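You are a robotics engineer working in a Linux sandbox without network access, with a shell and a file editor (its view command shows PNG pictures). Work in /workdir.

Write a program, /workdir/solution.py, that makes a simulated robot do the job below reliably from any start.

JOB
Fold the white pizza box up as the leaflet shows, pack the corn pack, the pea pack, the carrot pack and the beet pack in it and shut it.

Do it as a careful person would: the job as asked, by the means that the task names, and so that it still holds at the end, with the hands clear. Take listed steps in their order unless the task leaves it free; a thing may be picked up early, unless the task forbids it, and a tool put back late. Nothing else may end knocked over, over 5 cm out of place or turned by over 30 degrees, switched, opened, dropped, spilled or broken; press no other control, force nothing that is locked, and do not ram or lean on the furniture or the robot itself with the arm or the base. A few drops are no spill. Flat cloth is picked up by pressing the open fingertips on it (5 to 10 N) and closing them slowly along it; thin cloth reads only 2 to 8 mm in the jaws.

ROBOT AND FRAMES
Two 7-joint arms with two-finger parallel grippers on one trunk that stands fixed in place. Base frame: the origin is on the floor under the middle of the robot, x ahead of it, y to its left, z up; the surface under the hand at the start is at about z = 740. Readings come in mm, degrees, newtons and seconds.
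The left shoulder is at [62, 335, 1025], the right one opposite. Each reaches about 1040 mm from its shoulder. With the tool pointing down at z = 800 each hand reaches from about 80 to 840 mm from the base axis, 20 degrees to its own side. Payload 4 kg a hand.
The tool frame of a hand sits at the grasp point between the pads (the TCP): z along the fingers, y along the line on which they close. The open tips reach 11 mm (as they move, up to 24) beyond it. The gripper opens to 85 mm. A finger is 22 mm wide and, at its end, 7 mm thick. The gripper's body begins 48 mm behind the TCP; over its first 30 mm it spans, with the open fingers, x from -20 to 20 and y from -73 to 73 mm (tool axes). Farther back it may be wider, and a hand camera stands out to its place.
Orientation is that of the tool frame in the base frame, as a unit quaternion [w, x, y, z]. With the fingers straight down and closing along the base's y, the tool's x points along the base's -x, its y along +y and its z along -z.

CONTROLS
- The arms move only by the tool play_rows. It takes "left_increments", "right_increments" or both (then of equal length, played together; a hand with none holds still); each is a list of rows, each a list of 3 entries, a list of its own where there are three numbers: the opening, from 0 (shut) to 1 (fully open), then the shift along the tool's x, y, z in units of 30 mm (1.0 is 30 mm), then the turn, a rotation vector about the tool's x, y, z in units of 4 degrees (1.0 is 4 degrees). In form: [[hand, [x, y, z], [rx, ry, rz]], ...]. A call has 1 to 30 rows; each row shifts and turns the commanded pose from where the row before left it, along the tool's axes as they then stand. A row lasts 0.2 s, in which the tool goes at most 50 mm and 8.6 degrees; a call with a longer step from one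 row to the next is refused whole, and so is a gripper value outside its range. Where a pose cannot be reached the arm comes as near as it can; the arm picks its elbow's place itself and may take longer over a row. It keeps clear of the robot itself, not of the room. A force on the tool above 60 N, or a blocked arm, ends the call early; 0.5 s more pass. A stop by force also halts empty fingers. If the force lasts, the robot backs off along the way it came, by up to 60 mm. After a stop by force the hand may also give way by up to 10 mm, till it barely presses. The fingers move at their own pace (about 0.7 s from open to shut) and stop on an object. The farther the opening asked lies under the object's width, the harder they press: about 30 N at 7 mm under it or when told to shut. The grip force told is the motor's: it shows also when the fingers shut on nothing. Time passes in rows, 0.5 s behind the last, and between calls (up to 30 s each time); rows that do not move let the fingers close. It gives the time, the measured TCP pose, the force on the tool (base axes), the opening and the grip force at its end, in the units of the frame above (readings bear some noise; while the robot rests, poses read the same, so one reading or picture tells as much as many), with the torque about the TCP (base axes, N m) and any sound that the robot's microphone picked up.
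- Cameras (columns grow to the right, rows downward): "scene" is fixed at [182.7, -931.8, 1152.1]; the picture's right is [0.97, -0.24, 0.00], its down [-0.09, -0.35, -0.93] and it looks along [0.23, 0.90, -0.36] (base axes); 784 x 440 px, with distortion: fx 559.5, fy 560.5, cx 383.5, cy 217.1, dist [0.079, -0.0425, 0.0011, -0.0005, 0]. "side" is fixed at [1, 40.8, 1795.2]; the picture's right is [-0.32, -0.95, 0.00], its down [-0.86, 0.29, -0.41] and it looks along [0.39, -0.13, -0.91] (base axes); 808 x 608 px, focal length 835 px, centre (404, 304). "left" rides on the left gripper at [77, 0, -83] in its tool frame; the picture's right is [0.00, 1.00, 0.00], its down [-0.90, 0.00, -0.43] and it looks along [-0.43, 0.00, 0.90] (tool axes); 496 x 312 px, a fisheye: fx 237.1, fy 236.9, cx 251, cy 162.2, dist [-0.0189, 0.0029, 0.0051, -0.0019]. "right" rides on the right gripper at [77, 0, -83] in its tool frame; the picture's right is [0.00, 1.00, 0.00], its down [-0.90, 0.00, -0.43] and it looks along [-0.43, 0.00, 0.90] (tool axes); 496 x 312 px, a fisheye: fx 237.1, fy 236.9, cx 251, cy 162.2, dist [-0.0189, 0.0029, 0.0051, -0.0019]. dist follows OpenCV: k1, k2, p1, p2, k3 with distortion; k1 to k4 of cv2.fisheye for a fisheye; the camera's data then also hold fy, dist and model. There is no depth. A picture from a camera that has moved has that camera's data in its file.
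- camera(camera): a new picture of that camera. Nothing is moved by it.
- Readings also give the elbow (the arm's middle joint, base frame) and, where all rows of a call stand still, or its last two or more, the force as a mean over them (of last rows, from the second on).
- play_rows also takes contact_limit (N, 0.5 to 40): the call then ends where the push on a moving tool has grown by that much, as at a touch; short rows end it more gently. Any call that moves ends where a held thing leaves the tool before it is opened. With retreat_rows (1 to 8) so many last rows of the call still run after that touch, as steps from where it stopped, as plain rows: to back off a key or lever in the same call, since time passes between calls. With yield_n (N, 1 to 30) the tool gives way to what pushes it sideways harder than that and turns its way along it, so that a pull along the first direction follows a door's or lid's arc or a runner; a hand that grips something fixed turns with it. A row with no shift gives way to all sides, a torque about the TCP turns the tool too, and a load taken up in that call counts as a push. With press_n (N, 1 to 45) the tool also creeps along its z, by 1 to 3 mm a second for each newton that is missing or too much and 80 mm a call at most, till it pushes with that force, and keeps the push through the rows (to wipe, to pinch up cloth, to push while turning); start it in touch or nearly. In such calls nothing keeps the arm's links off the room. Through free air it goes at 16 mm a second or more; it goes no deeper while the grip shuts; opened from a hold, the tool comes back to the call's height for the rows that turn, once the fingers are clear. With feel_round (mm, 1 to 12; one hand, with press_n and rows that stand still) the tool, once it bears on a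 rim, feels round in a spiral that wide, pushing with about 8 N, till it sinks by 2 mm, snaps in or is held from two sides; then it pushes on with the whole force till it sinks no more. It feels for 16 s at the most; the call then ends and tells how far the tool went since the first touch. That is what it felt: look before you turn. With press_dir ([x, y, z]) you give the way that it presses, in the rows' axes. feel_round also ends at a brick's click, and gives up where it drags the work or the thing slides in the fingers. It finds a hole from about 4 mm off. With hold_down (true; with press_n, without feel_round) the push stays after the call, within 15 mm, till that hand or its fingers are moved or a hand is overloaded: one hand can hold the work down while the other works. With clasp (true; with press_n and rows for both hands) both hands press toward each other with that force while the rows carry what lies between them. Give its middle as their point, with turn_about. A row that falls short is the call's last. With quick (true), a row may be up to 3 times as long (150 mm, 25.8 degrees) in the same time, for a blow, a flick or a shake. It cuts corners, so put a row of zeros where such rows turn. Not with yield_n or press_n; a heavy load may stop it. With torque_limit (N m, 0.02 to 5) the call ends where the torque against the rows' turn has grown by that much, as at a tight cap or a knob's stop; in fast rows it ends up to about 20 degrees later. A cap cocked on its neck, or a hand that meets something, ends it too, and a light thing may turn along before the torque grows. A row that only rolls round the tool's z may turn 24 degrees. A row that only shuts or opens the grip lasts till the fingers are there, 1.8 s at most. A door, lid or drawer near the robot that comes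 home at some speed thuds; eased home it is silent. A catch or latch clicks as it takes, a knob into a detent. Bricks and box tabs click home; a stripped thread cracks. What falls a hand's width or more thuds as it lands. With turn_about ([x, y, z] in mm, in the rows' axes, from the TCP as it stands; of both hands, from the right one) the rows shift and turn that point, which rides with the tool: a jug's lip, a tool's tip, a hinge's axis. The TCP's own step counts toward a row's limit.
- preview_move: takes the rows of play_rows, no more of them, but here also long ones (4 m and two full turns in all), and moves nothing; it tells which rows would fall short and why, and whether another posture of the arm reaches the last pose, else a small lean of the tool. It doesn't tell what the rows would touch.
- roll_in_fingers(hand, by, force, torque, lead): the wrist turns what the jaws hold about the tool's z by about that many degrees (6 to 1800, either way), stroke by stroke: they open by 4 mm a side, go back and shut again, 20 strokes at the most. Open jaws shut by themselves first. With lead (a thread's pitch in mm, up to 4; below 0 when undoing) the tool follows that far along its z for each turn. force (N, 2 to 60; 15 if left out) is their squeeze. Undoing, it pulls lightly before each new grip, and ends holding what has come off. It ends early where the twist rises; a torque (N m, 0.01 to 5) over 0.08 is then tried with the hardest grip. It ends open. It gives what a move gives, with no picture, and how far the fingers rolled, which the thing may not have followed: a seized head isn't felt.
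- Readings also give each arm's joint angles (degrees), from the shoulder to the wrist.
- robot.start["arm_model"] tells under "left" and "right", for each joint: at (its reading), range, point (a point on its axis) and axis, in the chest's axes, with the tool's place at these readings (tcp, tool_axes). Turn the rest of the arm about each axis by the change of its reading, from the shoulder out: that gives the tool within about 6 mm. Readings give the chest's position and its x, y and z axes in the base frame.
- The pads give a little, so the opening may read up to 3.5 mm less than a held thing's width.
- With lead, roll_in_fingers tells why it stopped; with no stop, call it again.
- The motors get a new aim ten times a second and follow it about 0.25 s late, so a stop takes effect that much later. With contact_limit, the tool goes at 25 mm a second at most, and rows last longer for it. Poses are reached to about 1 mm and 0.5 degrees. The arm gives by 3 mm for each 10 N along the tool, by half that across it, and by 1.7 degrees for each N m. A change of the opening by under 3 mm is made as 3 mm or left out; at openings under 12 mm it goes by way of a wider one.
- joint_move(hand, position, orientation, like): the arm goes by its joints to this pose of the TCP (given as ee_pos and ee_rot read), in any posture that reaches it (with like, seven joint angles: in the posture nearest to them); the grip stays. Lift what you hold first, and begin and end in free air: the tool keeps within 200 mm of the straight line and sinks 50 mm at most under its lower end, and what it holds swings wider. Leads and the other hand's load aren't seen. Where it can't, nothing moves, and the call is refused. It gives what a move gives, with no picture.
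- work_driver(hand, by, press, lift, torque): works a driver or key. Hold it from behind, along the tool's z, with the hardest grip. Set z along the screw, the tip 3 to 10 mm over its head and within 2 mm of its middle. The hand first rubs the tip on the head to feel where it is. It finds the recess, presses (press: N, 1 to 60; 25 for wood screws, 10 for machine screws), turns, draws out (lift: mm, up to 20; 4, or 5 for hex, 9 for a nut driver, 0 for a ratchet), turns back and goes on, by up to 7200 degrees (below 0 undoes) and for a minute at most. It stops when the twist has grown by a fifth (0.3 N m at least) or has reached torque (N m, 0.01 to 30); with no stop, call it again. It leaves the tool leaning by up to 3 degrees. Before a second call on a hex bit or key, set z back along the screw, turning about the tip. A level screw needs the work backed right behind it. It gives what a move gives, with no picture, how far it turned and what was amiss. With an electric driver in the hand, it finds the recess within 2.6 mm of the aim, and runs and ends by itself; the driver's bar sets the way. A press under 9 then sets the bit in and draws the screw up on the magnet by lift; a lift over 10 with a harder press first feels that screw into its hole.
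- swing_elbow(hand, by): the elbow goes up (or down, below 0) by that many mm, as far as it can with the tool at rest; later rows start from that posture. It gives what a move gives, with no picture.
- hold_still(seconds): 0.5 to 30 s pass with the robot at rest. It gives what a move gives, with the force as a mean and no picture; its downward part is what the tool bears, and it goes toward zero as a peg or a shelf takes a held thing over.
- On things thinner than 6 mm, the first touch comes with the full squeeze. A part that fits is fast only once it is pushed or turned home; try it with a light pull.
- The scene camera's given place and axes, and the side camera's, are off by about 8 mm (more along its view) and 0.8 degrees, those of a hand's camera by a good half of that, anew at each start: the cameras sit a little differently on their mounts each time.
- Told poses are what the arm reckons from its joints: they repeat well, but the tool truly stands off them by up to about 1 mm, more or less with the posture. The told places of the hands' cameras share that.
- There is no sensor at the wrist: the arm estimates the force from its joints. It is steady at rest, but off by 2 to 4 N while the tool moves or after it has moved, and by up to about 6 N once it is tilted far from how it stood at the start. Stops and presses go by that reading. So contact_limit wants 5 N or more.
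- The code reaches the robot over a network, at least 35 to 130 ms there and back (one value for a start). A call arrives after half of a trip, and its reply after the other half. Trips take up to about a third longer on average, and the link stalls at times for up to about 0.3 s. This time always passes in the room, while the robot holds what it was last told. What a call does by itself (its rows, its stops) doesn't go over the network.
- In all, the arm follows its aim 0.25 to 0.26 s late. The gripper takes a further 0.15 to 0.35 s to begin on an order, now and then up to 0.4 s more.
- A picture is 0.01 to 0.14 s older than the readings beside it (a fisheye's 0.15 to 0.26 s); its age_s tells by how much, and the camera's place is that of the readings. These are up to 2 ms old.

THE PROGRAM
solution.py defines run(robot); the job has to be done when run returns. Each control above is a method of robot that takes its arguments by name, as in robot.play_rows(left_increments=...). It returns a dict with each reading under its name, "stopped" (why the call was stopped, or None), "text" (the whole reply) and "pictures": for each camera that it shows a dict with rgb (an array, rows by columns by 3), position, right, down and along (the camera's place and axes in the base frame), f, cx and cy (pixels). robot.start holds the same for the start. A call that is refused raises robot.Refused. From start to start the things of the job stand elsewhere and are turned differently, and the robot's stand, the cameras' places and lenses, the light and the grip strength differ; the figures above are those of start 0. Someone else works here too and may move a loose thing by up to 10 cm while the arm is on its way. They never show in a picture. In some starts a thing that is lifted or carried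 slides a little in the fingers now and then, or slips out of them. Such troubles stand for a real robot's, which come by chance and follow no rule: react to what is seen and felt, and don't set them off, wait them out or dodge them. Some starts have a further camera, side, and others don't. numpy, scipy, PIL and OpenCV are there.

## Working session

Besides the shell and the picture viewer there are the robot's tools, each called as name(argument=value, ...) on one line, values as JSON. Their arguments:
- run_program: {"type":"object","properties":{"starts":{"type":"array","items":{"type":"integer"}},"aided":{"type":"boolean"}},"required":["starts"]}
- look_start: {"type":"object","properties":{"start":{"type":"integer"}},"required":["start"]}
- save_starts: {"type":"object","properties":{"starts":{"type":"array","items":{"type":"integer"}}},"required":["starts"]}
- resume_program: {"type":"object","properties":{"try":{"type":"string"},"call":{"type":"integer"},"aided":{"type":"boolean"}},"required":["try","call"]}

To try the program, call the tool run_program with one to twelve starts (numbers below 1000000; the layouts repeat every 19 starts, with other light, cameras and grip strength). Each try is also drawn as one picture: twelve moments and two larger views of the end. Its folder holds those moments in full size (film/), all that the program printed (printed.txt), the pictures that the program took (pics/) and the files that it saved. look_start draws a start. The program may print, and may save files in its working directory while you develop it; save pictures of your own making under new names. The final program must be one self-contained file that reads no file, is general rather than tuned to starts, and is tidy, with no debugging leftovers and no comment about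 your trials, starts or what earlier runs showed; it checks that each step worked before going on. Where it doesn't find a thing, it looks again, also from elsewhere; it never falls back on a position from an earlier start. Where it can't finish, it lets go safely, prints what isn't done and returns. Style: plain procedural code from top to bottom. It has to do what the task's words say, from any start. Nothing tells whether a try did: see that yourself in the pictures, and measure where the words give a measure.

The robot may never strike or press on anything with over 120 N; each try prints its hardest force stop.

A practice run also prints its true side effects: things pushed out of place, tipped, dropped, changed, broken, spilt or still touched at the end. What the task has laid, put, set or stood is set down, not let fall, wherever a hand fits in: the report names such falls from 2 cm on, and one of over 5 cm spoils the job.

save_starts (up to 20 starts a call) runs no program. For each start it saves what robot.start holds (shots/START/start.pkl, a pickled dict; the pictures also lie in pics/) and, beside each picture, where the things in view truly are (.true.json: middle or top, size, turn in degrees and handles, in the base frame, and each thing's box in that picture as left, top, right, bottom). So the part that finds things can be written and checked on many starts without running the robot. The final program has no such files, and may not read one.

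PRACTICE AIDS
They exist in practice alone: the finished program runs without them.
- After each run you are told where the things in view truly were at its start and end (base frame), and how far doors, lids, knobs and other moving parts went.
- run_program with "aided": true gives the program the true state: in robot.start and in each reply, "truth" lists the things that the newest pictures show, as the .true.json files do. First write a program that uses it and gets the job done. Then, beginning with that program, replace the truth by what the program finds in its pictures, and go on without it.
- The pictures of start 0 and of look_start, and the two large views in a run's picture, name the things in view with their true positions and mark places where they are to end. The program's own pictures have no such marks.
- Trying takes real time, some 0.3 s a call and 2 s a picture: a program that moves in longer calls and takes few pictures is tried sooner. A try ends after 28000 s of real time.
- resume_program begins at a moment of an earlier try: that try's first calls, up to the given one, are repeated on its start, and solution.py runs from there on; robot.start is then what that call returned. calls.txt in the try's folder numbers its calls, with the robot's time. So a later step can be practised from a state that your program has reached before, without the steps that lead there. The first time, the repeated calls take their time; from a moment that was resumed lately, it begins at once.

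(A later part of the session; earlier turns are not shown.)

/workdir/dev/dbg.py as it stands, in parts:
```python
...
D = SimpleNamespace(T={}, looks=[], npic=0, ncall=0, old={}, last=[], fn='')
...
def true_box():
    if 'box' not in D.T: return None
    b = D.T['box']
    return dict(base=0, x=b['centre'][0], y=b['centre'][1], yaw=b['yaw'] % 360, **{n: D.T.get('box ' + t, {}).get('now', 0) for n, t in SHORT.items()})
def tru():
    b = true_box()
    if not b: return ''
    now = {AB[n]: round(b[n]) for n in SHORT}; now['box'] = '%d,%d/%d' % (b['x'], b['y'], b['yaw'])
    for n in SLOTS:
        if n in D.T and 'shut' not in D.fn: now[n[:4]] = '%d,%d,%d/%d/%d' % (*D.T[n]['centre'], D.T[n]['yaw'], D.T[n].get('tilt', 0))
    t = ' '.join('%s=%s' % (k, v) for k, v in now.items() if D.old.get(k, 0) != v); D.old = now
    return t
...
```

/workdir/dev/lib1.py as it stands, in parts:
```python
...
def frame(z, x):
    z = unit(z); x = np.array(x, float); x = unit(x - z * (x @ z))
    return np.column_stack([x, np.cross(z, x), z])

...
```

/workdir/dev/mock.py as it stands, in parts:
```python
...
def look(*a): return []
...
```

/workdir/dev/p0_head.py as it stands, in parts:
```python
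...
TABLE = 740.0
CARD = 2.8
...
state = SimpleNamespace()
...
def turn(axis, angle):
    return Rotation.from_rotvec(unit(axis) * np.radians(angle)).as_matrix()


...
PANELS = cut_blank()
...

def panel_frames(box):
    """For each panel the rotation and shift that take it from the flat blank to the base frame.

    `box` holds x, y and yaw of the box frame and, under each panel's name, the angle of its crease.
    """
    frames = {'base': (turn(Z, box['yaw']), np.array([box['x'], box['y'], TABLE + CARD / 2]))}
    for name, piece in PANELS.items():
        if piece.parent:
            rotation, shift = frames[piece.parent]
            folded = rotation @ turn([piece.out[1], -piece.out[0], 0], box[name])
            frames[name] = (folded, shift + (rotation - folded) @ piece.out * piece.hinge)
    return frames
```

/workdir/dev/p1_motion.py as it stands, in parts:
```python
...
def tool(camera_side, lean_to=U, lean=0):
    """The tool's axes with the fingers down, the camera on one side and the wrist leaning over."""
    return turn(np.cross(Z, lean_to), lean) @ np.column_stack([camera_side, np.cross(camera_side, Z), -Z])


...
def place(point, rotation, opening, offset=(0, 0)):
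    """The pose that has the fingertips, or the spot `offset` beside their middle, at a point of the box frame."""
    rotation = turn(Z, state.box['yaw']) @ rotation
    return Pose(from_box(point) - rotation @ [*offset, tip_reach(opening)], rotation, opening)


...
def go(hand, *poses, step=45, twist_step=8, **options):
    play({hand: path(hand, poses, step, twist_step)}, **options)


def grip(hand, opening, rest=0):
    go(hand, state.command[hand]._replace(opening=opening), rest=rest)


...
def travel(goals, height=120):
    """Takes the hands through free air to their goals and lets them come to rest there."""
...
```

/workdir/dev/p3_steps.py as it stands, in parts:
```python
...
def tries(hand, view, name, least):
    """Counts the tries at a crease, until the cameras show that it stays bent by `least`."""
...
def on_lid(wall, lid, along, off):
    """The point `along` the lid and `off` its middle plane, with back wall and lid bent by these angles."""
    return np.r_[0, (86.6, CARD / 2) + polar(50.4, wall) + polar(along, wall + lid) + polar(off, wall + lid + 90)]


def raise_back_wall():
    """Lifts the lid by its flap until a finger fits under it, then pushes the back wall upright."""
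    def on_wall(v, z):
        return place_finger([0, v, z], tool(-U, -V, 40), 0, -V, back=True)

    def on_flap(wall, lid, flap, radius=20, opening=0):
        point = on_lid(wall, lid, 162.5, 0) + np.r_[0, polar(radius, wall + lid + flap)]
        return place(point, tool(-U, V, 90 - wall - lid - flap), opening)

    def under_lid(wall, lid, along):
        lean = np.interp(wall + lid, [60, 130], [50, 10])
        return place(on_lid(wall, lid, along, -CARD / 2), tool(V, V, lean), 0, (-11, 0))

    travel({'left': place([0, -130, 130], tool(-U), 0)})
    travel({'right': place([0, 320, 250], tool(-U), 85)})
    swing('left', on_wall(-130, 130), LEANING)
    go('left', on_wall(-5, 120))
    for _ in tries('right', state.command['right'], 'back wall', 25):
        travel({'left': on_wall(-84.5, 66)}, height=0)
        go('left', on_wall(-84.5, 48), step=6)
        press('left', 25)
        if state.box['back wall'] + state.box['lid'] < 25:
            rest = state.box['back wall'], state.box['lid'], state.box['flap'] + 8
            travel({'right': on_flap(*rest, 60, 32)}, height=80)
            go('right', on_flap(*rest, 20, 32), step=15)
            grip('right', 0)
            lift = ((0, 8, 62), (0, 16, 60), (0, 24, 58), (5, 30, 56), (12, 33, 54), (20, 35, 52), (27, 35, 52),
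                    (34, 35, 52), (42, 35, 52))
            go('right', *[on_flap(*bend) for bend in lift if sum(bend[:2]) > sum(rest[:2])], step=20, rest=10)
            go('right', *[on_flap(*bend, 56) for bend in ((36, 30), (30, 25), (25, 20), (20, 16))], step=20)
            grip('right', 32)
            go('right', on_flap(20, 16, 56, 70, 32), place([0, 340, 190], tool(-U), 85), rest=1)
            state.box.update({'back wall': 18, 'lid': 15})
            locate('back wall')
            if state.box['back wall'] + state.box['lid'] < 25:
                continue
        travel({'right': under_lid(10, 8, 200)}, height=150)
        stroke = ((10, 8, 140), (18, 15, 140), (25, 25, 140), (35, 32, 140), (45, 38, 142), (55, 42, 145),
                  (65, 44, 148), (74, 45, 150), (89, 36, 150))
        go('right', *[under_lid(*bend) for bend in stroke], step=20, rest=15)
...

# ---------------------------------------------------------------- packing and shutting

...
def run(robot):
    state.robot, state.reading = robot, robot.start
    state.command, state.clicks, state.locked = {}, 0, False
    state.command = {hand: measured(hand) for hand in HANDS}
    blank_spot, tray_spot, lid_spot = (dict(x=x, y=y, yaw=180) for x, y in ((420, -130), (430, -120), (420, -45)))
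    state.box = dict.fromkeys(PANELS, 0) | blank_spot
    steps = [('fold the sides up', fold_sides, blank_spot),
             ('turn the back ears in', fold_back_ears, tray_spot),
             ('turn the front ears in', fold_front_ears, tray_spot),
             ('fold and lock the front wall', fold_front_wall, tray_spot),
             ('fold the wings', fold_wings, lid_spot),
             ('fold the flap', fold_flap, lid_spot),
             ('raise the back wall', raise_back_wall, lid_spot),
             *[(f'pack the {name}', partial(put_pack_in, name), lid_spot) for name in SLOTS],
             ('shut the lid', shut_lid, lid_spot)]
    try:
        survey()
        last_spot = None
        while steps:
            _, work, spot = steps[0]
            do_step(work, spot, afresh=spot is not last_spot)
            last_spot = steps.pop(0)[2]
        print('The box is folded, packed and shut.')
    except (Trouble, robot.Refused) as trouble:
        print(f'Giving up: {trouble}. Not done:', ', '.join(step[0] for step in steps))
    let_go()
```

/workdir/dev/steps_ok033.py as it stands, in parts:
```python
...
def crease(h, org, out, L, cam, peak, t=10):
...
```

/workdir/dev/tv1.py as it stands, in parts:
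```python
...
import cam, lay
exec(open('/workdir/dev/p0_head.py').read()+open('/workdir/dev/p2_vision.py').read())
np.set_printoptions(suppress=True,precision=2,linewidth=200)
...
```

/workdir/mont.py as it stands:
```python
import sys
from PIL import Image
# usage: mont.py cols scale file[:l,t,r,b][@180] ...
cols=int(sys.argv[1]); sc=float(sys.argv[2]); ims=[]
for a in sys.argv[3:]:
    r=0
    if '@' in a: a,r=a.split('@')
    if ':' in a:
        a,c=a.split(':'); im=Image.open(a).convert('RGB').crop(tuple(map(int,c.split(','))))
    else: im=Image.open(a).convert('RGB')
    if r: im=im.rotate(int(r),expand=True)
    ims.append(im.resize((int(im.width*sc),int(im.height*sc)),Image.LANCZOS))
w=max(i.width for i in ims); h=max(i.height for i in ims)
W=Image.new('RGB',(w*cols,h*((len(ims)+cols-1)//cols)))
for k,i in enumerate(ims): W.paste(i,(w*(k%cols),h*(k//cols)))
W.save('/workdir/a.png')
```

View /workdir/a.png

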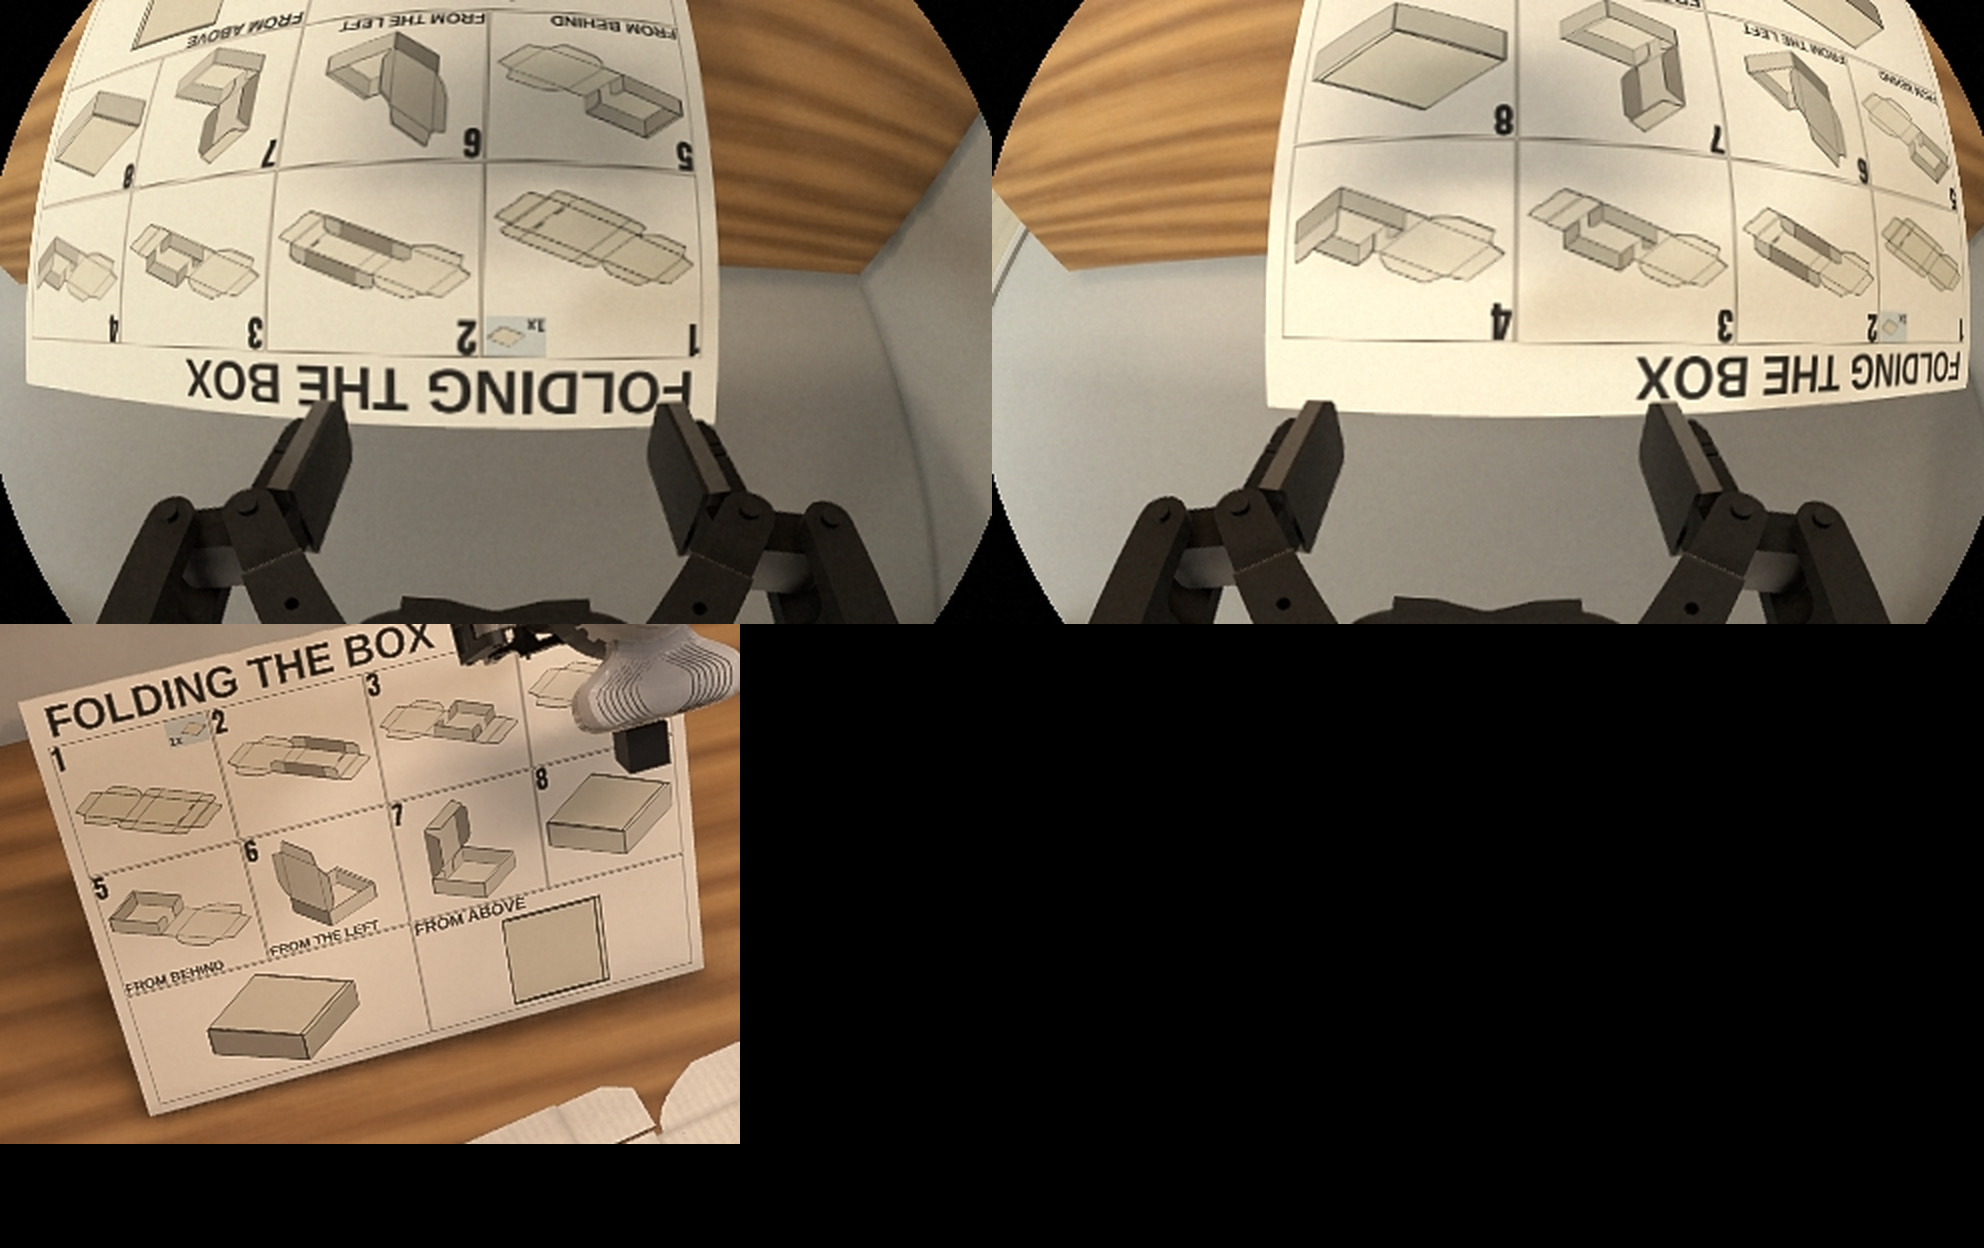

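```bash
cd /workdir && ./mk && cp solution.py dev/sol_044.py && mkdir -p dev/v1 && cp dev/p*.py dev/dbg.py dev/v1/
./lg 114 | awk '/fold_up|hold:/{c++} {print}' | sed -n '/press_tabs_home:2[0-9]/,/seek_pack/p' | cut -c1-150 | tail -75
```

```text
1166 solution.py
  LOOK 41 424.4,-42.7/179.3 moved 0.5 NW:97  err 0.4,0.3/-0.7  (0.6s) 
356 508s hold:8 R tip -0,384,130 F 0,-1,-1 w85.3 box=423,-43/179 
357 510s hold:9 L tip 26,188,104 F -0,1,-3 w0.0  
  LOOK 42 423.9,-43.7/179.1 moved 1.5  err 0.9,-0.7/0.1  (0.1s) 
361 513s hold:12 L tip 24,188,13 F -0,1,1 w0.0  
362 514s hold:13 L tip 25,188,7 F 1,-3,11 w0.0  
363 516s hold:14 L tip 24,189,7 F 7,-14,39 w0.0 box=423,-44/179 
364 517s hold:14 L tip 24,190,6 F 9,-16,44 w0.0 box=424,-45/179 
365 517s hold:16 L tip 23,192,7 F 11,-14,42 w0.0 box=425,-47/179 
366 520s tries:3 R tip -66,256,115 F 2,-1,-2 w85.3  
  LOOK 43 425.8,-46.6/179.1 moved 3.5 FW:2  err 0.8,0.4/0.1  (0.6s) 
370 523s pry:2 R tip -82,255,12 F 1,-1,0 w85.3  
371 525s pry:3 R tip -83,255,7 F 1,-1,-0 w85.3  
372 527s pry:6 R tip -76,255,2 F -9,-1,0 w85.7 FW=1 
373 528s pry:10 R tip -76,255,2 F -11,-2,-0 w85.7  
374 530s pry:12 R tip -73,257,13 F -14,1,-3 w85.7 FW=17 box=426,-47/179 
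375 532s pry:12 R tip -68,257,27 F -13,2,0 w85.7 FW=30 box=427,-48/179 
376 534s pry:12 R tip -63,257,40 F -12,2,3 w85.7 FW=45 
377 535s fold_up:10 R tip -57,257,48 F -14,2,12 w85.7 FW=56 
  LOOK 44 427.2,-47.7/178.5 moved 3.3  err 0.2,0.3/-0.5 FW+14 (0.1s) 
381 536s fold_up:13 R tip -53,255,48 F -9,1,6 w85.7 FW=63 
382 538s fold_up:14 R tip -44,255,32 F -1,-0,3 w23.5 FW=128 
383 540s fold_up:15 R tip -36,254,17 F -1,-0,4 w23.5 FW=162 
384 550s fold_up:16 FW=163 
385 553s fold_up:17 R tip -84,255,77 F -0,-1,-2 w23.5 FW=97 
386 554s tries:3 R tip -65,251,115 F -1,0,-2 w85.3  
  LOOK 45 427.3,-47.9/178.5 moved 0.2 FW:96  err 0.3,0.1/-0.5  (0.6s) 
390 558s hold:8 R tip -0,365,131 F 0,-1,-1 w85.3  
391 560s hold:9 L tip 1,170,104 F -0,0,-1 w0.0 NBE=88 box=427,-46/179 
  LOOK 46 427.4,-46.7/178.5 moved 1.3  err 0.4,-0.7/-0.5  (0.1s) 
395 562s hold:12 L tip -0,170,13 F -0,-0,-1 w0.0  
396 563s hold:13 L tip -1,170,7 F 1,-4,10 w0.0 box=427,-47/179 
397 565s hold:14 L tip -1,172,7 F 8,-13,39 w0.0 box=428,-48/179 
398 566s hold:14 L tip -1,172,7 F 9,-15,44 w0.0  
399 570s tries:3 R tip -35,330,116 F -0,-1,-1 w85.3  
  LOOK 47 428.4,-48.7/178.5 moved 2.3 FLAP:-0  err 0.4,-0.7/-0.5  (0.6s) 
403 572s pry:2 R tip -34,304,12 F -0,-1,-1 w85.3  
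404 574s pry:3 R tip -36,305,6 F 1,-2,-1 w85.3  
405 576s pry:6 R tip -35,298,2 F 0,12,3 w85.7  
406 578s pry:12 R tip -35,296,13 F -1,14,-2 w85.7 FLAP=15 
407 580s pry:12 R tip -36,292,27 F 3,13,4 w85.7 FLAP=30 
408 582s pry:12 R tip -36,286,40 F 4,13,9 w85.7 FLAP=46 
409 584s fold_flap:10 R tip -35,254,45 F 0,3,0 w85.3 FLAP=97 box=428,-49/179 
410 589s fold_flap:11 FLAP=98 
411 592s fold_flap:12 R tip -35,305,85 F 0,-1,-3 w85.3 FLAP=56 
412 594s tries:3 R tip -34,328,114 F 0,-1,-2 w85.3  
  LOOK 48 428.7,-48.4/178.4 moved 0.6 FLAP:54  err 0.7,0.6/-0.6  (0.6s) 
416 599s raise_back_wall:13 L tip 0,-130,130 F 1,1,-0 w0.0 FRW=89 box=428,-48/179 
417 602s raise_back_wall:14 R tip 0,320,250 F 0,-1,-1 w85.3  
418 607s raise_back_wall:15 L tip -0,-124,134 F 1,1,-2 w0.0 q 17,30,15,118,-64,55,47  
419 609s raise_back_wall:16 L tip 0,-0,126 F -1,1,-2 w0.0  
420 610s tries:3 R tip 0,320,250 F 0,-1,-3 w85.3  
  LOOK 49 428.0,-47.3/178.5 moved 1.4 BW:0  err -0.0,0.7/-0.5  (0.6s) 
424 614s raise_back_wall:18 L tip -0,-79,72 F -1,-0,-2 w0.0  
425 615s raise_back_wall:19 L tip 0,-79,55 F 0,-0,5 w0.0 FRW=90 
426 616s raise_back_wall:20 L tip 0,-79,53 F 2,-1,22 w0.0  
427 617s raise_back_wall:20 L tip 0,-79,53 F 3,-2,26 w0.0  
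428 620s raise_back_wall:23 R tip -0,327,55 F -0,-1,-1 w32.0  
429 621s raise_back_wall:24 R tip 0,308,19 F 1,0,-1 w32.0  
430 622s raise_back_wall:25 R tip -0,308,19 F -0,-0,-2 w2.7 FLAP=62 
431 628s raise_back_wall:28 R tip 1,149,209 F 0,-0,2 w2.7 LID=34 FLAP=52 
432 632s raise_back_wall:29 R tip -0,265,134 F -1,0,1 w3.1 LID=18 FLAP=56 
433 634s raise_back_wall:30 R tip -0,265,135 F 0,-1,-0 w32.0 LID=14 
434 635s raise_back_wall:31 R tip 1,340,190 F -0,-1,-2 w85.3  
  LOOK 50 428.4,-48.2/178.4 moved 1.2 BW:14  err 0.4,-0.2/-0.6  (0.7s) 
438 641s raise_back_wall:36 R tip 0,334,62 F 1,-1,0 w0.0 LID=13 
439 648s raise_back_wall:39 R tip 1,13,173 F -1,1,-2 w0.0 LID=34 
440 650s raise_back_wall:39 R tip 1,13,173 F -1,1,-1 w0.0  
441 654s raise_back_wall:40 R tip -0,331,142 F -0,0,-1 w0.0 LID=15 
442 655s raise_back_wall:43 L tip 1,1,124 F -1,-0,-1 w0.0 NBE=89 FRW=89 box=428,-47/179 
443 660s tries:3 R tip -2,320,250 F 0,0,-3 w85.3  
  LOOK 51 428.2,-46.4/178.4 moved 2.0 BW:42  err 0.2,0.6/-0.6  (0.6s) 
447 663s raise_back_wall:44 L tip 1,-124,135 F -2,1,-2 w0.0  
448 668s raise_back_wall:45 L tip 0,-130,130 F 1,1,-1 w0.0 q 40,28,10,100,-6,52,-26  
449 670s seek_pack:3 L tip 24,-246,200 F 3,1,-2 w85.3  
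```

```bash
cd /workdir && for s in 12 13 15 16 112 113 114 115 116 117; do echo $s $(./lg $s 'LOOK.* (NW|FW|FLAP|BW):' | sed -E 's/.* moved [^ ]+ ([A-Z]+:[-0-9]+).*/\1/' | tr '\n' ' ') $(./lg $s 'raise_back_wall' | grep -oE '(BW|LID)=[0-9]+' | tr '\n' ' '); done; cat rs; cat dev/mock.py | head -70
```

```text
12 NW:-1 NW:97 FW:0 FW:98 FLAP:0 FLAP:53 BW:0 BW:16 BW:43 LID=36 LID=21 LID=16 LID=14 LID=34 LID=16
13 NW:-1 NW:97 FW:0 FW:97 FLAP:-0 FLAP:54 BW:0 BW:14 BW:42 LID=39 LID=23 LID=17 LID=16 LID=37 LID=17
15 NW:-1 NW:97 FW:0 FW:99 FLAP:1 FLAP:53 BW:0 BW:16 BW:39 LID=36 LID=20 LID=15 LID=14 LID=34 LID=16 LID=15
16 NW:-1 NW:98 FW:0 FW:97 FLAP:0 FLAP:54 BW:0 BW:15 BW:40 LID=39 LID=21 LID=16 LID=38 LID=18
112 NW:-3 NW:96 FW:-2 FW:100 FLAP:1 FLAP:54 BW:0 BW:15 BW:40 LID=35 LID=20 LID=15 LID=14 LID=33 LID=15
113 NW:-1 NW:96 FW:-0 FW:96 FLAP:0 FLAP:54 BW:0 BW:16 BW:39 LID=36 LID=20 LID=15 LID=14 LID=34 LID=15
114 NW:-0 NW:97 FW:2 FW:96 FLAP:-0 FLAP:54 BW:0 BW:14 BW:42 LID=34 LID=18 LID=14 LID=13 LID=34 LID=15
115 NW:-0 NW:97 FW:2 FW:97 FLAP:0 FLAP:54 BW:0 BW:21 BW:33 LID=36 LID=18 LID=14 LID=34 LID=16 BW=40
116 NW:-0 NW:96 FW:1 FW:97 FLAP:0 FLAP:54 BW:0 BW:16 BW:37 LID=37 LID=21 LID=16 LID=15 LID=34 LID=16
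117 NW:-1 NW:96 FW:0 FW:97 FLAP:0 FLAP:53 BW:0 BW:17 BW:41 LID=37 LID=20 LID=15 LID=35 LID=16
#!/usr/bin/env python3
# ./rs RUN CALL 'code' : builds solution.py that resumes with the program's state of that call
import sys,pickle,os,subprocess,textwrap
run,n,code=sys.argv[1],int(sys.argv[2]),sys.argv[3]
p=f'/workdir/runs/{run}/'
if os.path.exists(p+'states.pkl'):
    f=open(p+'states.pkl','rb')
    while True:
        k,st=pickle.load(f)
        if k==n: break
else:
    l=[l for l in pickle.load(open(p+'looks.pkl','rb')) if l['call']<=n and 'after' in l][-1]
    st=dict(box=l['after'],mounts=l['mounts'],locked=l['locked'],spot=l['spot'],clicks=0,command={})
open('/workdir/dev/_rs.py','w').write(f'''
_run = run
def run(robot):
    vars(state).update(pickle.loads({pickle.dumps(st)!r}))
    D.ncall = {n}; absorb(robot.start)
    state.robot, state.reading = robot, robot.start
    state.command = {{h: Pose(*p) for h, p in state.command.items()}}
    if 'left_ee_pos' not in state.reading: call('hold_still', seconds=0.5)
    state.command = state.command or {{h: measured(h) for h in HANDS}}
'''+textwrap.indent(code,'    ')+'\n')
subprocess.run(['/workdir/mk','_rs.py'])
import sys; sys.path.insert(0,'/workdir/dev')
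import arm
exec(''.join(open('/workdir/dev/%s.py'%f).read() for f in ('p0_head','p1_motion','p2_vision','p2b_track','p3_steps')))
print(np.array(arm.M['right']['range']).T)
Q={}; W={}
def note(hand,pose):
    f=sys._getframe(1); names=[]
    while f: names.append((f.f_code.co_name,f.f_lineno-f.f_code.co_firstlineno)); f=f.f_back
    names=[n for n in names if n[0] not in('play','go','grip','travel','swing','press','<module>','<dictcomp>','<listcomp>')] or [('top',0)]
    q,e=arm.ik(hand,pose.position,pose.rotation,Q[hand]); Q[hand]=q
    r=np.array(arm.M[hand]['range']); m=np.minimum(q-r[:,0],r[:,1]-q)
    key=(hand,names[-1][0],names[0][0])
    if key not in W or (m.min()-e)<W[key][0]: W[key]=(m.min()-e,int(m.argmin())+1,e,names[0][1],q)
def play(paths,rest=0,**k):
    for h,steps in paths.items():
        for p in steps[::-1][::3][::-1]: note(h,p)
        state.command[h]=steps[-1]
def swing(h,pose,posture): Q[h]=np.array(posture,float); note(h,pose); state.command[h]=pose
def call(*a,**k): pass
def look(*a): return []
def measured(h): return state.command[h]
def press(*a): pass
def force(h): return np.zeros(3)
def width(h): return 47
def locate(*a,**k): return 0
def tries(hand,view,name,least):
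    travel({hand:view},height=105); yield 0; travel({hand:view},height=105)
_pry=pry
def pry(*a): _pry(*a); return True
for x,y1,y2 in eval(sys.argv[1]):
    W.clear(); state.box=dict.fromkeys(PANELS,0)|dict(x=x,y=y1,yaw=180); state.spot=state.box; state.command={}; state.clicks=2
    for h in HANDS: swing(h,survey_pose(h,0,280,12),UPRIGHT[h])
    for f in (fold_sides,fold_back_ears,fold_front_ears,fold_front_wall): f()
    state.box['y']=y2
    for h in HANDS: swing(h,survey_pose(h,0,280,12),UPRIGHT[h])
    for f in (fold_wings,fold_flap,raise_back_wall,shut_lid): f()
    print('==',x,y1,y2)
    for k,v in W.items():
        if v[0]<4: print(*k,'margin %.0f j%d err %.0f line %d'%v[:4],v[4].round())
```

```bash
cd /workdir && python3 - <<'EOF'
import re
p='dev/p0_head.py'; s=open(p).read()
a=s.index('def panel_frames')
s=s[:a]+'''def panel_frames(box):
    """For each panel the rotation and shift that take it from the flat blank to the base frame.

    `box` holds x, y and yaw of the box frame, the panel that is 'down' on the table and, under each
    panel's name, the angle of its crease.
    """
    frames = {'base': (np.eye(3), np.zeros(3))}
    for name, piece in PANELS.items():
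        if piece.parent:
            rotation, shift = frames[piece.parent]
            folded = rotation @ turn([piece.out[1], -piece.out[0], 0], box[name])
            frames[name] = (folded, shift + (rotation - folded) @ piece.out * piece.hinge)
    laid = turn(Z, box['yaw']) @ frames[box['down']][0].T
    origin = [box['x'], box['y'], TABLE + CARD / 2] - laid @ frames[box['down']][1]
    return {name: (laid @ rotation, laid @ shift + origin) for name, (rotation, shift) in frames.items()}
'''
open(p,'w').write(s)
p='dev/p3_steps.py'; s=open(p).read()
a=s.index('def raise_back_wall'); b=s.index('# ---------------------------------------------------------------- packing')
s=s[:a]+'''def raise_back_wall():
    """Tips the box forward until the right hand fits under the lid, which then pushes the back wall upright."""
    def on_wall(tip, opening, height=28):
        return place(turn(U, tip) @ [0, 4.8, height] - 88.1 * V, tool(-U, -V, tip), opening)

    def under_lid(wall, lid, along):
        return place(on_lid(wall, lid, along, -CARD / 2), tool(V, V, np.interp(wall, [60, 90], [50, 35])), 0, (-11, 0))

    travel({'left': on_wall(0, 40, 130)})
    for _ in tries('right', place([0, 320, 250], tool(-U), 85), 'back wall', 25):
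        travel({'left': on_wall(0, 40, 38)}, height=0)
        go('left', on_wall(0, 40), step=5)
        grip('left', 0)
        travel({'right': under_lid(10, 8, 260)}, height=150)
        go('left', *[on_wall(tip, 0) for tip in (10, 20, 30)], twist_step=3)
        look('scene')
        go('right', under_lid(10, 5, 155), step=20)
        look('scene')
        go('left', *[on_wall(tip, 0) for tip in (20, 10, 0)], twist_step=3)
        look('scene')
        stroke = ((18, 15, 150), (27, 23, 150), (42, 24, 130), (60, 20, 90), (75, 14, 60), (89, 8, 40))
        go('right', *[under_lid(*bend) for bend in stroke[:3]], step=20)
        look('scene')
        go('right', *[under_lid(*bend) for bend in stroke[3:]], step=20, rest=15)
        look('scene')
        go('right', *[under_lid(*bend) for bend in ((70, 8, 70), (50, 8, 130), (30, 5, 160), (20, 0, 180), (15, 0, 260))], step=30)
        state.box.update({'back wall': 40, 'lid': 8})
        grip('left', 40)
        go('left', on_wall(0, 40, 130))


'''+s[b:]
s=s.replace("state.box = dict.fromkeys(PANELS, 0) | blank_spot","state.box = dict.fromkeys(PANELS, 0) | blank_spot | {'down': 'base'}")
open(p,'w').write(s)
p='dev/dbg.py'; s=open(p).read()
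s=s.replace("return dict(base=0, x=","return dict(base=0, down='base', x=")
s=s.replace("now['box'] = '%d,%d/%d' % (b['x'], b['y'], b['yaw'])","now['box'] = '%d,%d/%d/t%d' % (b['x'], b['y'], b['yaw'], D.T['box'].get('tilt', 0))")
open(p,'w').write(s)
p='dev/mock.py'; s=open(p).read()
s=s.replace("dict(x=x,y=y1,yaw=180)","dict(x=x,y=y1,yaw=180,down='base')").replace("(fold_wings,fold_flap,raise_back_wall,shut_lid)","(raise_back_wall,fold_wings,fold_flap,shut_lid)")
open(p,'w').write(s)
p='rs'; s=open(p).read()
s=s.replace("open('/workdir/dev/_rs.py'","st['box'].setdefault('down','base')\nopen('/workdir/dev/_rs.py'")
open(p,'w').write(s)
EOF
python3 dev/mock.py "[(420,-130,-45),(370,-130,-100),(460,-100,0)]"; ./lg 114 | grep -B8 -A3 -m1 'NW:-0' | cut -c1-150; ./lg 114 | grep -B16 -m1 'NW:-0' | head -8| cut -c1-150
```

```text
[[-175. -126. -175.    2. -175. -117. -175.]
 [ 175.  126.  175.  145.  175.  117.  175.]]
== 420 -130 -45
== 370 -130 -100
right fold_back_ears turn_ear_in margin -0 j4 err 0 line 13 [  18.   29.  -11.  145.   49.   14. -166.]
== 460 -100 0
324 457s hold:8 L tip -1,75,130 F 2,-1,-1 w85.3  
325 462s hold:9 R tip -14,269,105 F -0,0,-1 w0.0  
  LOOK 38 420.3,-42.0/179.8 moved 0.4  err 0.3,0.0/-0.2  (0.1s) 
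329 464s hold:12 R tip -16,270,13 F -0,-1,-2 w0.0  
330 466s hold:13 R tip -15,270,7 F 4,-1,16 w0.0  
331 467s hold:14 R tip -15,270,7 F 9,-0,43 w0.0  
332 468s hold:16 R tip -15,270,7 F 3,-0,41 w0.0  
333 471s tries:3 L tip 66,208,115 F 1,-1,-1 w85.3  
  LOOK 39 420.6,-42.8/179.7 moved 1.2 NW:-0  err 0.6,-0.8/-0.3  (0.6s) 
337 473s pry:2 L tip 82,208,12 F 0,-0,-0 w85.3  
338 475s pry:3 L tip 83,209,6 F -0,-1,-1 w85.3  
339 477s pry:6 L tip 75,208,1 F 10,-2,3 w85.7  
  LOOK 36 434.7,-129.5/180.5 moved 0.2  err -0.3,0.5/-0.5 WT-6 IW+4 (0.1s) 
315 443s slide_box:15 L tip 0,-84,38 F -0,-1,-0 w40.1  
316 444s slide_box:15 L tip 0,-84,26 F 1,0,-0 w40.1  
317 445s slide_box:17 L tip 0,-84,24 F 1,-0,-0 w9.5 IW=86 box=435,-129/181 
318 449s drag:10 L tip 0,-84,27 F 0,2,-1 w9.5 WT=94 box=420,-43/180 
319 450s slide_box:19 L tip 0,-84,28 F 1,2,-1 w40.5 WT=93 box=420,-42/180 
320 453s slide_box:20 L tip 1,-84,138 F -0,1,-2 w40.5  
  LOOK 37 420.1,-42.2/179.9 moved 2.1  err 0.1,-0.2/-0.1  (0.1s) 
```

```bash
cd /workdir && ./rs 043_start114 323 'raise_back_wall()'
```

```text
1161 solution.py
```

resume_program(try="043_start114", call=323, aided=true)

```text
start 114: the program ran to its end; ended at 495 s after 26 calls; force stops 0; side effects: none; picture: runs/044_start114/film.png
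truly, at the start (base frame, mm): white pizza box middle [387.0, -125.0, 741.0], turned -173.0 degrees; corn pack middle [336.0, 221.0, 753.0], turned -88.0 degrees; white pizza box inside top [387.0, -127.0, 743.0], turned -173.0 degrees; pea pack middle [334.0, 143.0, 753.0], turned -93.0 degrees; carrot pack middle [432.0, 219.0, 753.0], turned -95.0 degrees; beet pack middle [430.0, 141.0, 753.0], turned -89.0 degrees; white pizza box left side middle [493.0, -112.0, 741.0], turned to -0.0 degrees (shut 90.0, open 0.0); white pizza box back wall middle [401.0, -236.0, 741.0], turned to -0.0 degrees (shut 90.0, open 0.0); white pizza box left back ear middle [507.0, -222.0, 741.0], turned to 0.0 degrees (shut 90.0, open 0.0); white pizza box front wall middle [373.0, -14.0, 741.0], turned to -0.0 degrees (shut 90.0, open 0.0); white pizza box left front ear middle [478.0, 0.0, 741.0], turned to -0.0 degrees (shut 90.0, open 0.0); box folding leaflet middle [701.0, -128.0, 873.0], turned -91.0 degrees; pack tray middle [383.0, 181.0, 745.0], turned -91.0 degrees; white pizza box right side middle [281.0, -139.0, 741.0], turned to -0.0 degrees (shut 90.0, open 0.0); white pizza box wall top middle [369.0, 14.0, 741.0], turned to -0.0 degrees (shut 90.0, open 0.0); white pizza box right back ear middle [295.0, -249.0, 741.0], turned to 0.0 degrees (shut 90.0, open 0.0)
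truly, at the end (base frame, mm): white pizza box middle [419.0, -42.0, 741.0], turned 180.0 degrees; corn pack middle [336.0, 221.0, 753.0], turned -88.0 degrees; white pizza box inside top [419.0, -43.0, 743.0], turned 180.0 degrees; pea pack middle [334.0, 143.0, 753.0], turned -93.0 degrees; carrot pack middle [432.0, 219.0, 753.0], turned -95.0 degrees; beet pack middle [430.0, 141.0, 753.0], turned -89.0 degrees; white pizza box wall top middle [420.0, 42.0, 791.0], turned to 91.0 degrees (shut 90.0, open 0.0); white pizza box inner wall middle [420.0, 38.0, 767.0], turned to 88.1 degrees (shut 90.0, open 0.0); white pizza box front wall middle [420.0, 45.0, 767.0], turned to 89.4 degrees (shut 90.0, open 0.0); white pizza box lid flap middle [418.0, -319.0, 876.0], turned to 1.2 degrees (shut 90.0, open 0.0); white pizza box left front ear middle [472.0, 41.0, 767.0], turned to 89.6 degrees (shut 90.0, open 0.0); white pizza box right front ear middle [368.0, 42.0, 767.0], turned to 89.6 degrees (shut 90.0, open 0.0); white pizza box left side middle [501.0, -42.0, 767.0], turned to 89.8 degrees (shut 90.0, open 0.0); white pizza box right side middle [338.0, -41.0, 767.0], turned to 89.8 degrees (shut 90.0, open 0.0); pack tray middle [383.0, 181.0, 745.0], turned -91.0 degrees; white pizza box right back ear middle [365.0, -125.0, 767.0], turned to 88.7 degrees (shut 90.0, open 0.0)
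truly, parts that move: white pizza box left side turns from 90 (shut) to 0 (open) degrees: -0 at the start, -0 to 139.6 on the way, 89.8 at the end; white pizza box back wall turns from 90 (shut) to 0 (open) degrees: -0 at the start, -1.6 to 89.1 on the way, 89.1 at the end; white pizza box left back ear turns from 90 (shut) to 0 (open) degrees: 0 at the start, -10.4 to 156.5 on the way, 89.5 at the end; white pizza box front wall turns from 90 (shut) to 0 (open) degrees: -0 at the start, -0 to 91.6 on the way, 89.4 at the end; white pizza box left front ear turns from 90 (shut) to 0 (open) degrees: -0 at the start, -10.4 to 156.2 on the way, 89.6 at the end; white pizza box right side turns from 90 (shut) to 0 (open) degrees: -0 at the start, -0 to 142.1 on the way, 89.8 at the end; white pizza box wall top turns from 90 (shut) to 0 (open) degrees: -0 at the start, -0 to 95.3 on the way, 91 at the end; white pizza box right back ear turns from 90 (shut) to 0 (open) degrees: 0 at the start, -16.8 to 157.4 on the way, 88.7 at the end
```

```bash
cd /workdir && ./lg 114 | cut -c1-140; python3 mont.py 3 1.2 $(ls runs/044_start114/pics/*scene.png | tail -6 | sed 's/$/:190,40,590,400/')
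```

```text
324 455s raise_back_wall:8 L tip -0,-83,129 F -0,0,-1 w40.5 FS=90 NS=90 FFE=90 NFE=90 FBE=88 NBE=89 FRW=90 WT=93 IW=86 box=420,-42/180/t0 co
325 457s tries:3 R tip 0,320,250 F 0,-1,-1 w85.3  
  LOOK 0 419.9,-42.3/179.9 moved 2.1 BW:0  err -0.1,-0.3/-0.1  (0.6s) 
329 460s raise_back_wall:10 L tip 0,-83,38 F 1,-0,-0 w40.5  
330 461s raise_back_wall:11 L tip -0,-83,28 F 1,-1,1 w40.5  
331 463s raise_back_wall:12 L tip -0,-84,27 F 1,-1,1 w9.5 NBE=88 IW=88 
332 468s raise_back_wall:13 R tip 1,390,81 F 1,0,0 w0.0  
333 470s raise_back_wall:14 L tip -0,-98,26 F -1,1,-1 w9.5 ELBOW 388 box=419,-29/180/t29 
335 472s raise_back_wall:16 R tip -0,293,40 F 1,0,-1 w0.0 ELBOW 386 LID=-1 
337 476s raise_back_wall:18 L tip -1,-84,28 F -0,-0,-0 w9.5 LID=10 FLAP=1 box=420,-42/180/t1 
339 478s raise_back_wall:21 R tip -0,186,145 F -1,1,-1 w0.0 LID=13 box=419,-42/180/t1 
341 483s raise_back_wall:23 R tip -0,93,86 F 1,1,-1 w0.0 FBE=90 NBE=90 BW=89 LID=6 box=420,-42/180/t0 
343 488s raise_back_wall:25 R tip -1,394,72 F 1,-1,-1 w0.0 NBE=89 box=419,-42/180/t0 
344 489s raise_back_wall:27 L tip -1,-83,30 F 1,1,-1 w40.5 FRW=89 WT=91 
345 490s raise_back_wall:28 L tip -0,-84,131 F 0,-0,-2 w40.5  
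346 495s tries:3 R tip -1,322,250 F -0,0,-1 w85.3  
  LOOK 1 419.6,-40.8/179.5 moved 2.5 BW:28  err 0.6,1.2/-0.5  (0.7s) 
```

View /workdir/a.png

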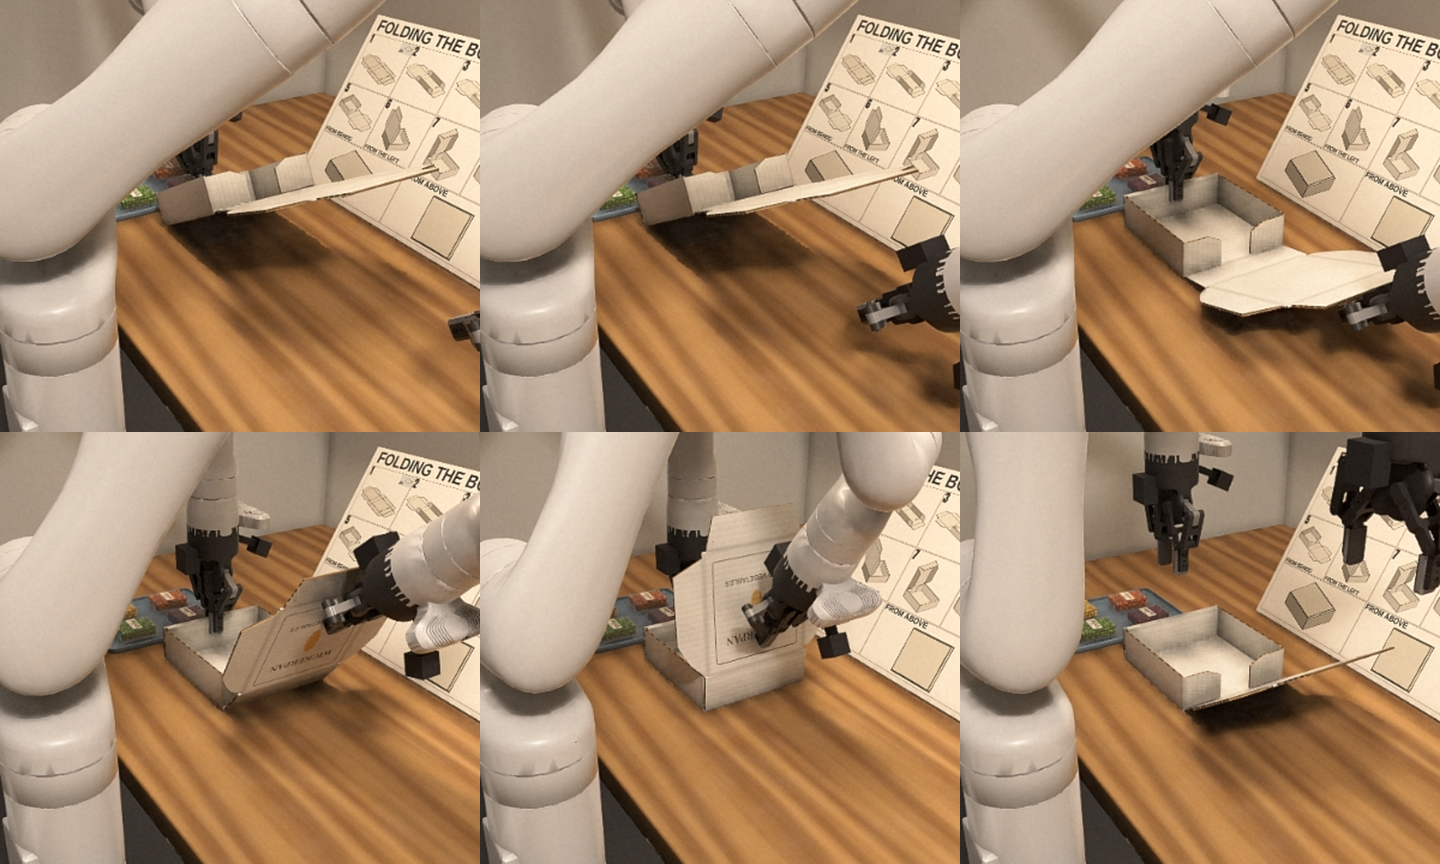

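```bash
cd /workdir && ./rs 044_start114 349 "locate('back wall')
log(state.box['back wall'], state.box['lid'])
travel({'left': place([0, 45, 150], tool(V), 85)})
w, l = state.box['back wall'], state.box['lid']
def at(s, off=4): return place(on_lid(s*w, s*l, 143, off) - 15*U, tool(V, V, 25), 0, (11, 0))
travel({'right': at(1, 30)}, height=190)
go('right', at(1), at(0.5), step=15)
look('scene')
go('right', at(0, 7), step=15)
go('right', at(0, -5), step=6)
press('right', 45)
look('scene')
call('hold_still', seconds=30)
call('hold_still', seconds=30)
call('hold_still', seconds=30)
state.box['down'] = 'lid'; state.box['lid'] = 0
locate('back wall')
log(state.box['back wall'], state.box['lid'])
go('right', at(0, 7), at(0.5), step=15)
look('scene')
go('right', at(1), at(1, 50), step=15)
state.box['down'] = 'base'
locate('back wall', 'lid')
"
```

```text
1184 solution.py
```

resume_program(try="044_start114", call=349, aided=true)

```text
start 114: the program ran to its end; ended at 608 s after 23 calls; force stops 0; side effects: none; picture: runs/045_start114/film.png
truly, at the start (base frame, mm): white pizza box middle [387.0, -125.0, 741.0], turned -173.0 degrees; corn pack middle [336.0, 221.0, 753.0], turned -88.0 degrees; white pizza box inside top [387.0, -127.0, 743.0], turned -173.0 degrees; pea pack middle [334.0, 143.0, 753.0], turned -93.0 degrees; carrot pack middle [432.0, 219.0, 753.0], turned -95.0 degrees; beet pack middle [430.0, 141.0, 753.0], turned -89.0 degrees; white pizza box left side middle [493.0, -112.0, 741.0], turned to -0.0 degrees (shut 90.0, open 0.0); white pizza box back wall middle [401.0, -236.0, 741.0], turned to -0.0 degrees (shut 90.0, open 0.0); white pizza box left back ear middle [507.0, -222.0, 741.0], turned to 0.0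 degrees (shut 90.0, open 0.0); white pizza box front wall middle [373.0, -14.0, 741.0], turned to -0.0 degrees (shut 90.0, open 0.0); white pizza box left front ear middle [478.0, 0.0, 741.0], turned to -0.0 degrees (shut 90.0, open 0.0); box folding leaflet middle [701.0, -128.0, 873.0], turned -91.0 degrees; pack tray middle [383.0, 181.0, 745.0], turned -91.0 degrees; white pizza box right side middle [281.0, -139.0, 741.0], turned to -0.0 degrees (shut 90.0, open 0.0); white pizza box wall top middle [369.0, 14.0, 741.0], turned to -0.0 degrees (shut 90.0, open 0.0); white pizza box right back ear middle [295.0, -249.0, 741.0], turned to 0.0 degrees (shut 90.0, open 0.0)
truly, at the end (base frame, mm): white pizza box middle [419.0, -42.0, 741.0], turned 180.0 degrees; corn pack middle [336.0, 221.0, 753.0], turned -88.0 degrees; white pizza box inside top [419.0, -43.0, 743.0], turned 180.0 degrees; pea pack middle [334.0, 143.0, 753.0], turned -93.0 degrees; carrot pack middle [432.0, 219.0, 753.0], turned -95.0 degrees; beet pack middle [430.0, 141.0, 753.0], turned -89.0 degrees; white pizza box lid flap middle [418.0, -333.0, 853.0], turned to 1.2 degrees (shut 90.0, open 0.0); white pizza box lid middle [419.0, -244.0, 805.0], turned to -1.3 degrees (shut 90.0, open 0.0); white pizza box left lid wing middle [515.0, -247.0, 806.0], turned to 0.1 degrees (shut 90.0, open 0.0); white pizza box left back ear middle [473.0, -126.0, 767.0], turned to 87.5 degrees (shut 90.0, open 0.0); white pizza box right back ear middle [366.0, -126.0, 767.0], turned to 88.1 degrees (shut 90.0, open 0.0); white pizza box right lid wing middle [322.0, -246.0, 806.0], turned to 0.1 degrees (shut 90.0, open 0.0); white pizza box back wall middle [419.0, -150.0, 754.0], turned to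 29.5 degrees (shut 90.0, open 0.0); white pizza box left side middle [501.0, -42.0, 767.0], turned to 89.8 degrees (shut 90.0, open 0.0); white pizza box right side middle [338.0, -41.0, 767.0], turned to 89.8 degrees (shut 90.0, open 0.0); white pizza box wall top middle [420.0, 42.0, 791.0], turned to 91.0 degrees (shut 90.0, open 0.0)
truly, parts that move: white pizza box left side turns from 90 (shut) to 0 (open) degrees: -0 at the start, -0 to 89.8 on the way, 89.8 at the end; white pizza box back wall turns from 90 (shut) to 0 (open) degrees: -0 at the start, -0 to 89.1 on the way, 29.5 at the end; white pizza box left back ear turns from 90 (shut) to 0 (open) degrees: 0 at the start, 0 to 89.5 on the way, 87.5 at the end; white pizza box front wall turns from 90 (shut) to 0 (open) degrees: -0 at the start, -0 to 90.4 on the way, 89.4 at the end; white pizza box left front ear turns from 90 (shut) to 0 (open) degrees: -0 at the start, -0 to 89.9 on the way, 89.6 at the end; white pizza box right side turns from 90 (shut) to 0 (open) degrees: -0 at the start, -0 to 89.8 on the way, 89.8 at the end; white pizza box wall top turns from 90 (shut) to 0 (open) degrees: -0 at the start, -0 to 93 on the way, 91 at the end; white pizza box right back ear turns from 90 (shut) to 0 (open) degrees: 0 at the start, 0 to 89.5 on the way, 88.1 at the end
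```

```bash
cd /workdir && ./lg 114 | cut -c1-140; python3 mont.py 3 1.0 $(ls runs/045_start114/pics/*scene.png | tail -6 | sed 's/$/:190,40,590,400/')
```

```text
  LOOK 0 419.7,-40.8/179.5 moved 2.5 BW:28  err 0.7,1.2/-0.5  (0.7s) FS=90 NS=90 FFE=90 FBE=88 NBE=89 FRW=89 WT=91 IW=88 FLAP=1 box=419,-42/
28.08614893549293 8
353 500s run:9 L tip -0,45,150 F -0,0,-1 w85.3 BW=35 
354 504s run:12 R tip -15,218,139 F 1,-1,-1 w0.0  
355 506s run:13 R tip -14,260,65 F 0,-1,-1 w0.0 NBE=88 LID=-1 box=419,-44/180/t12 
357 508s run:15 R tip -14,270,13 F 0,-1,-1 w0.0 box=419,-53/180/t29 
358 508s run:16 R tip -14,270,7 F 3,-1,15 w0.0 LID=0 box=419,-54/180/t30 
359 510s run:17 R tip -14,270,7 F 7,-0,41 w0.0  
361 540s run:19  
362 571s run:20  
363 602s run:21  
  LOOK 1 419.4,-42.3/179.6 moved 1.8 BW:30  err 0.4,11.7/-0.4  (0.6s) 
29.772248403498363 0
367 605s run:25 R tip -15,260,66 F -0,-0,-2 w0.0 LID=-1 box=419,-43/180/t11 
369 607s run:27 R tip -14,208,154 F 1,0,-2 w0.0 BW=30 box=419,-42/180/t0 
  LOOK 2 419.6,-40.9/179.5 moved 1.6 BW:30 LID:-2  err 0.6,1.1/-0.5  (1.1s) 
```

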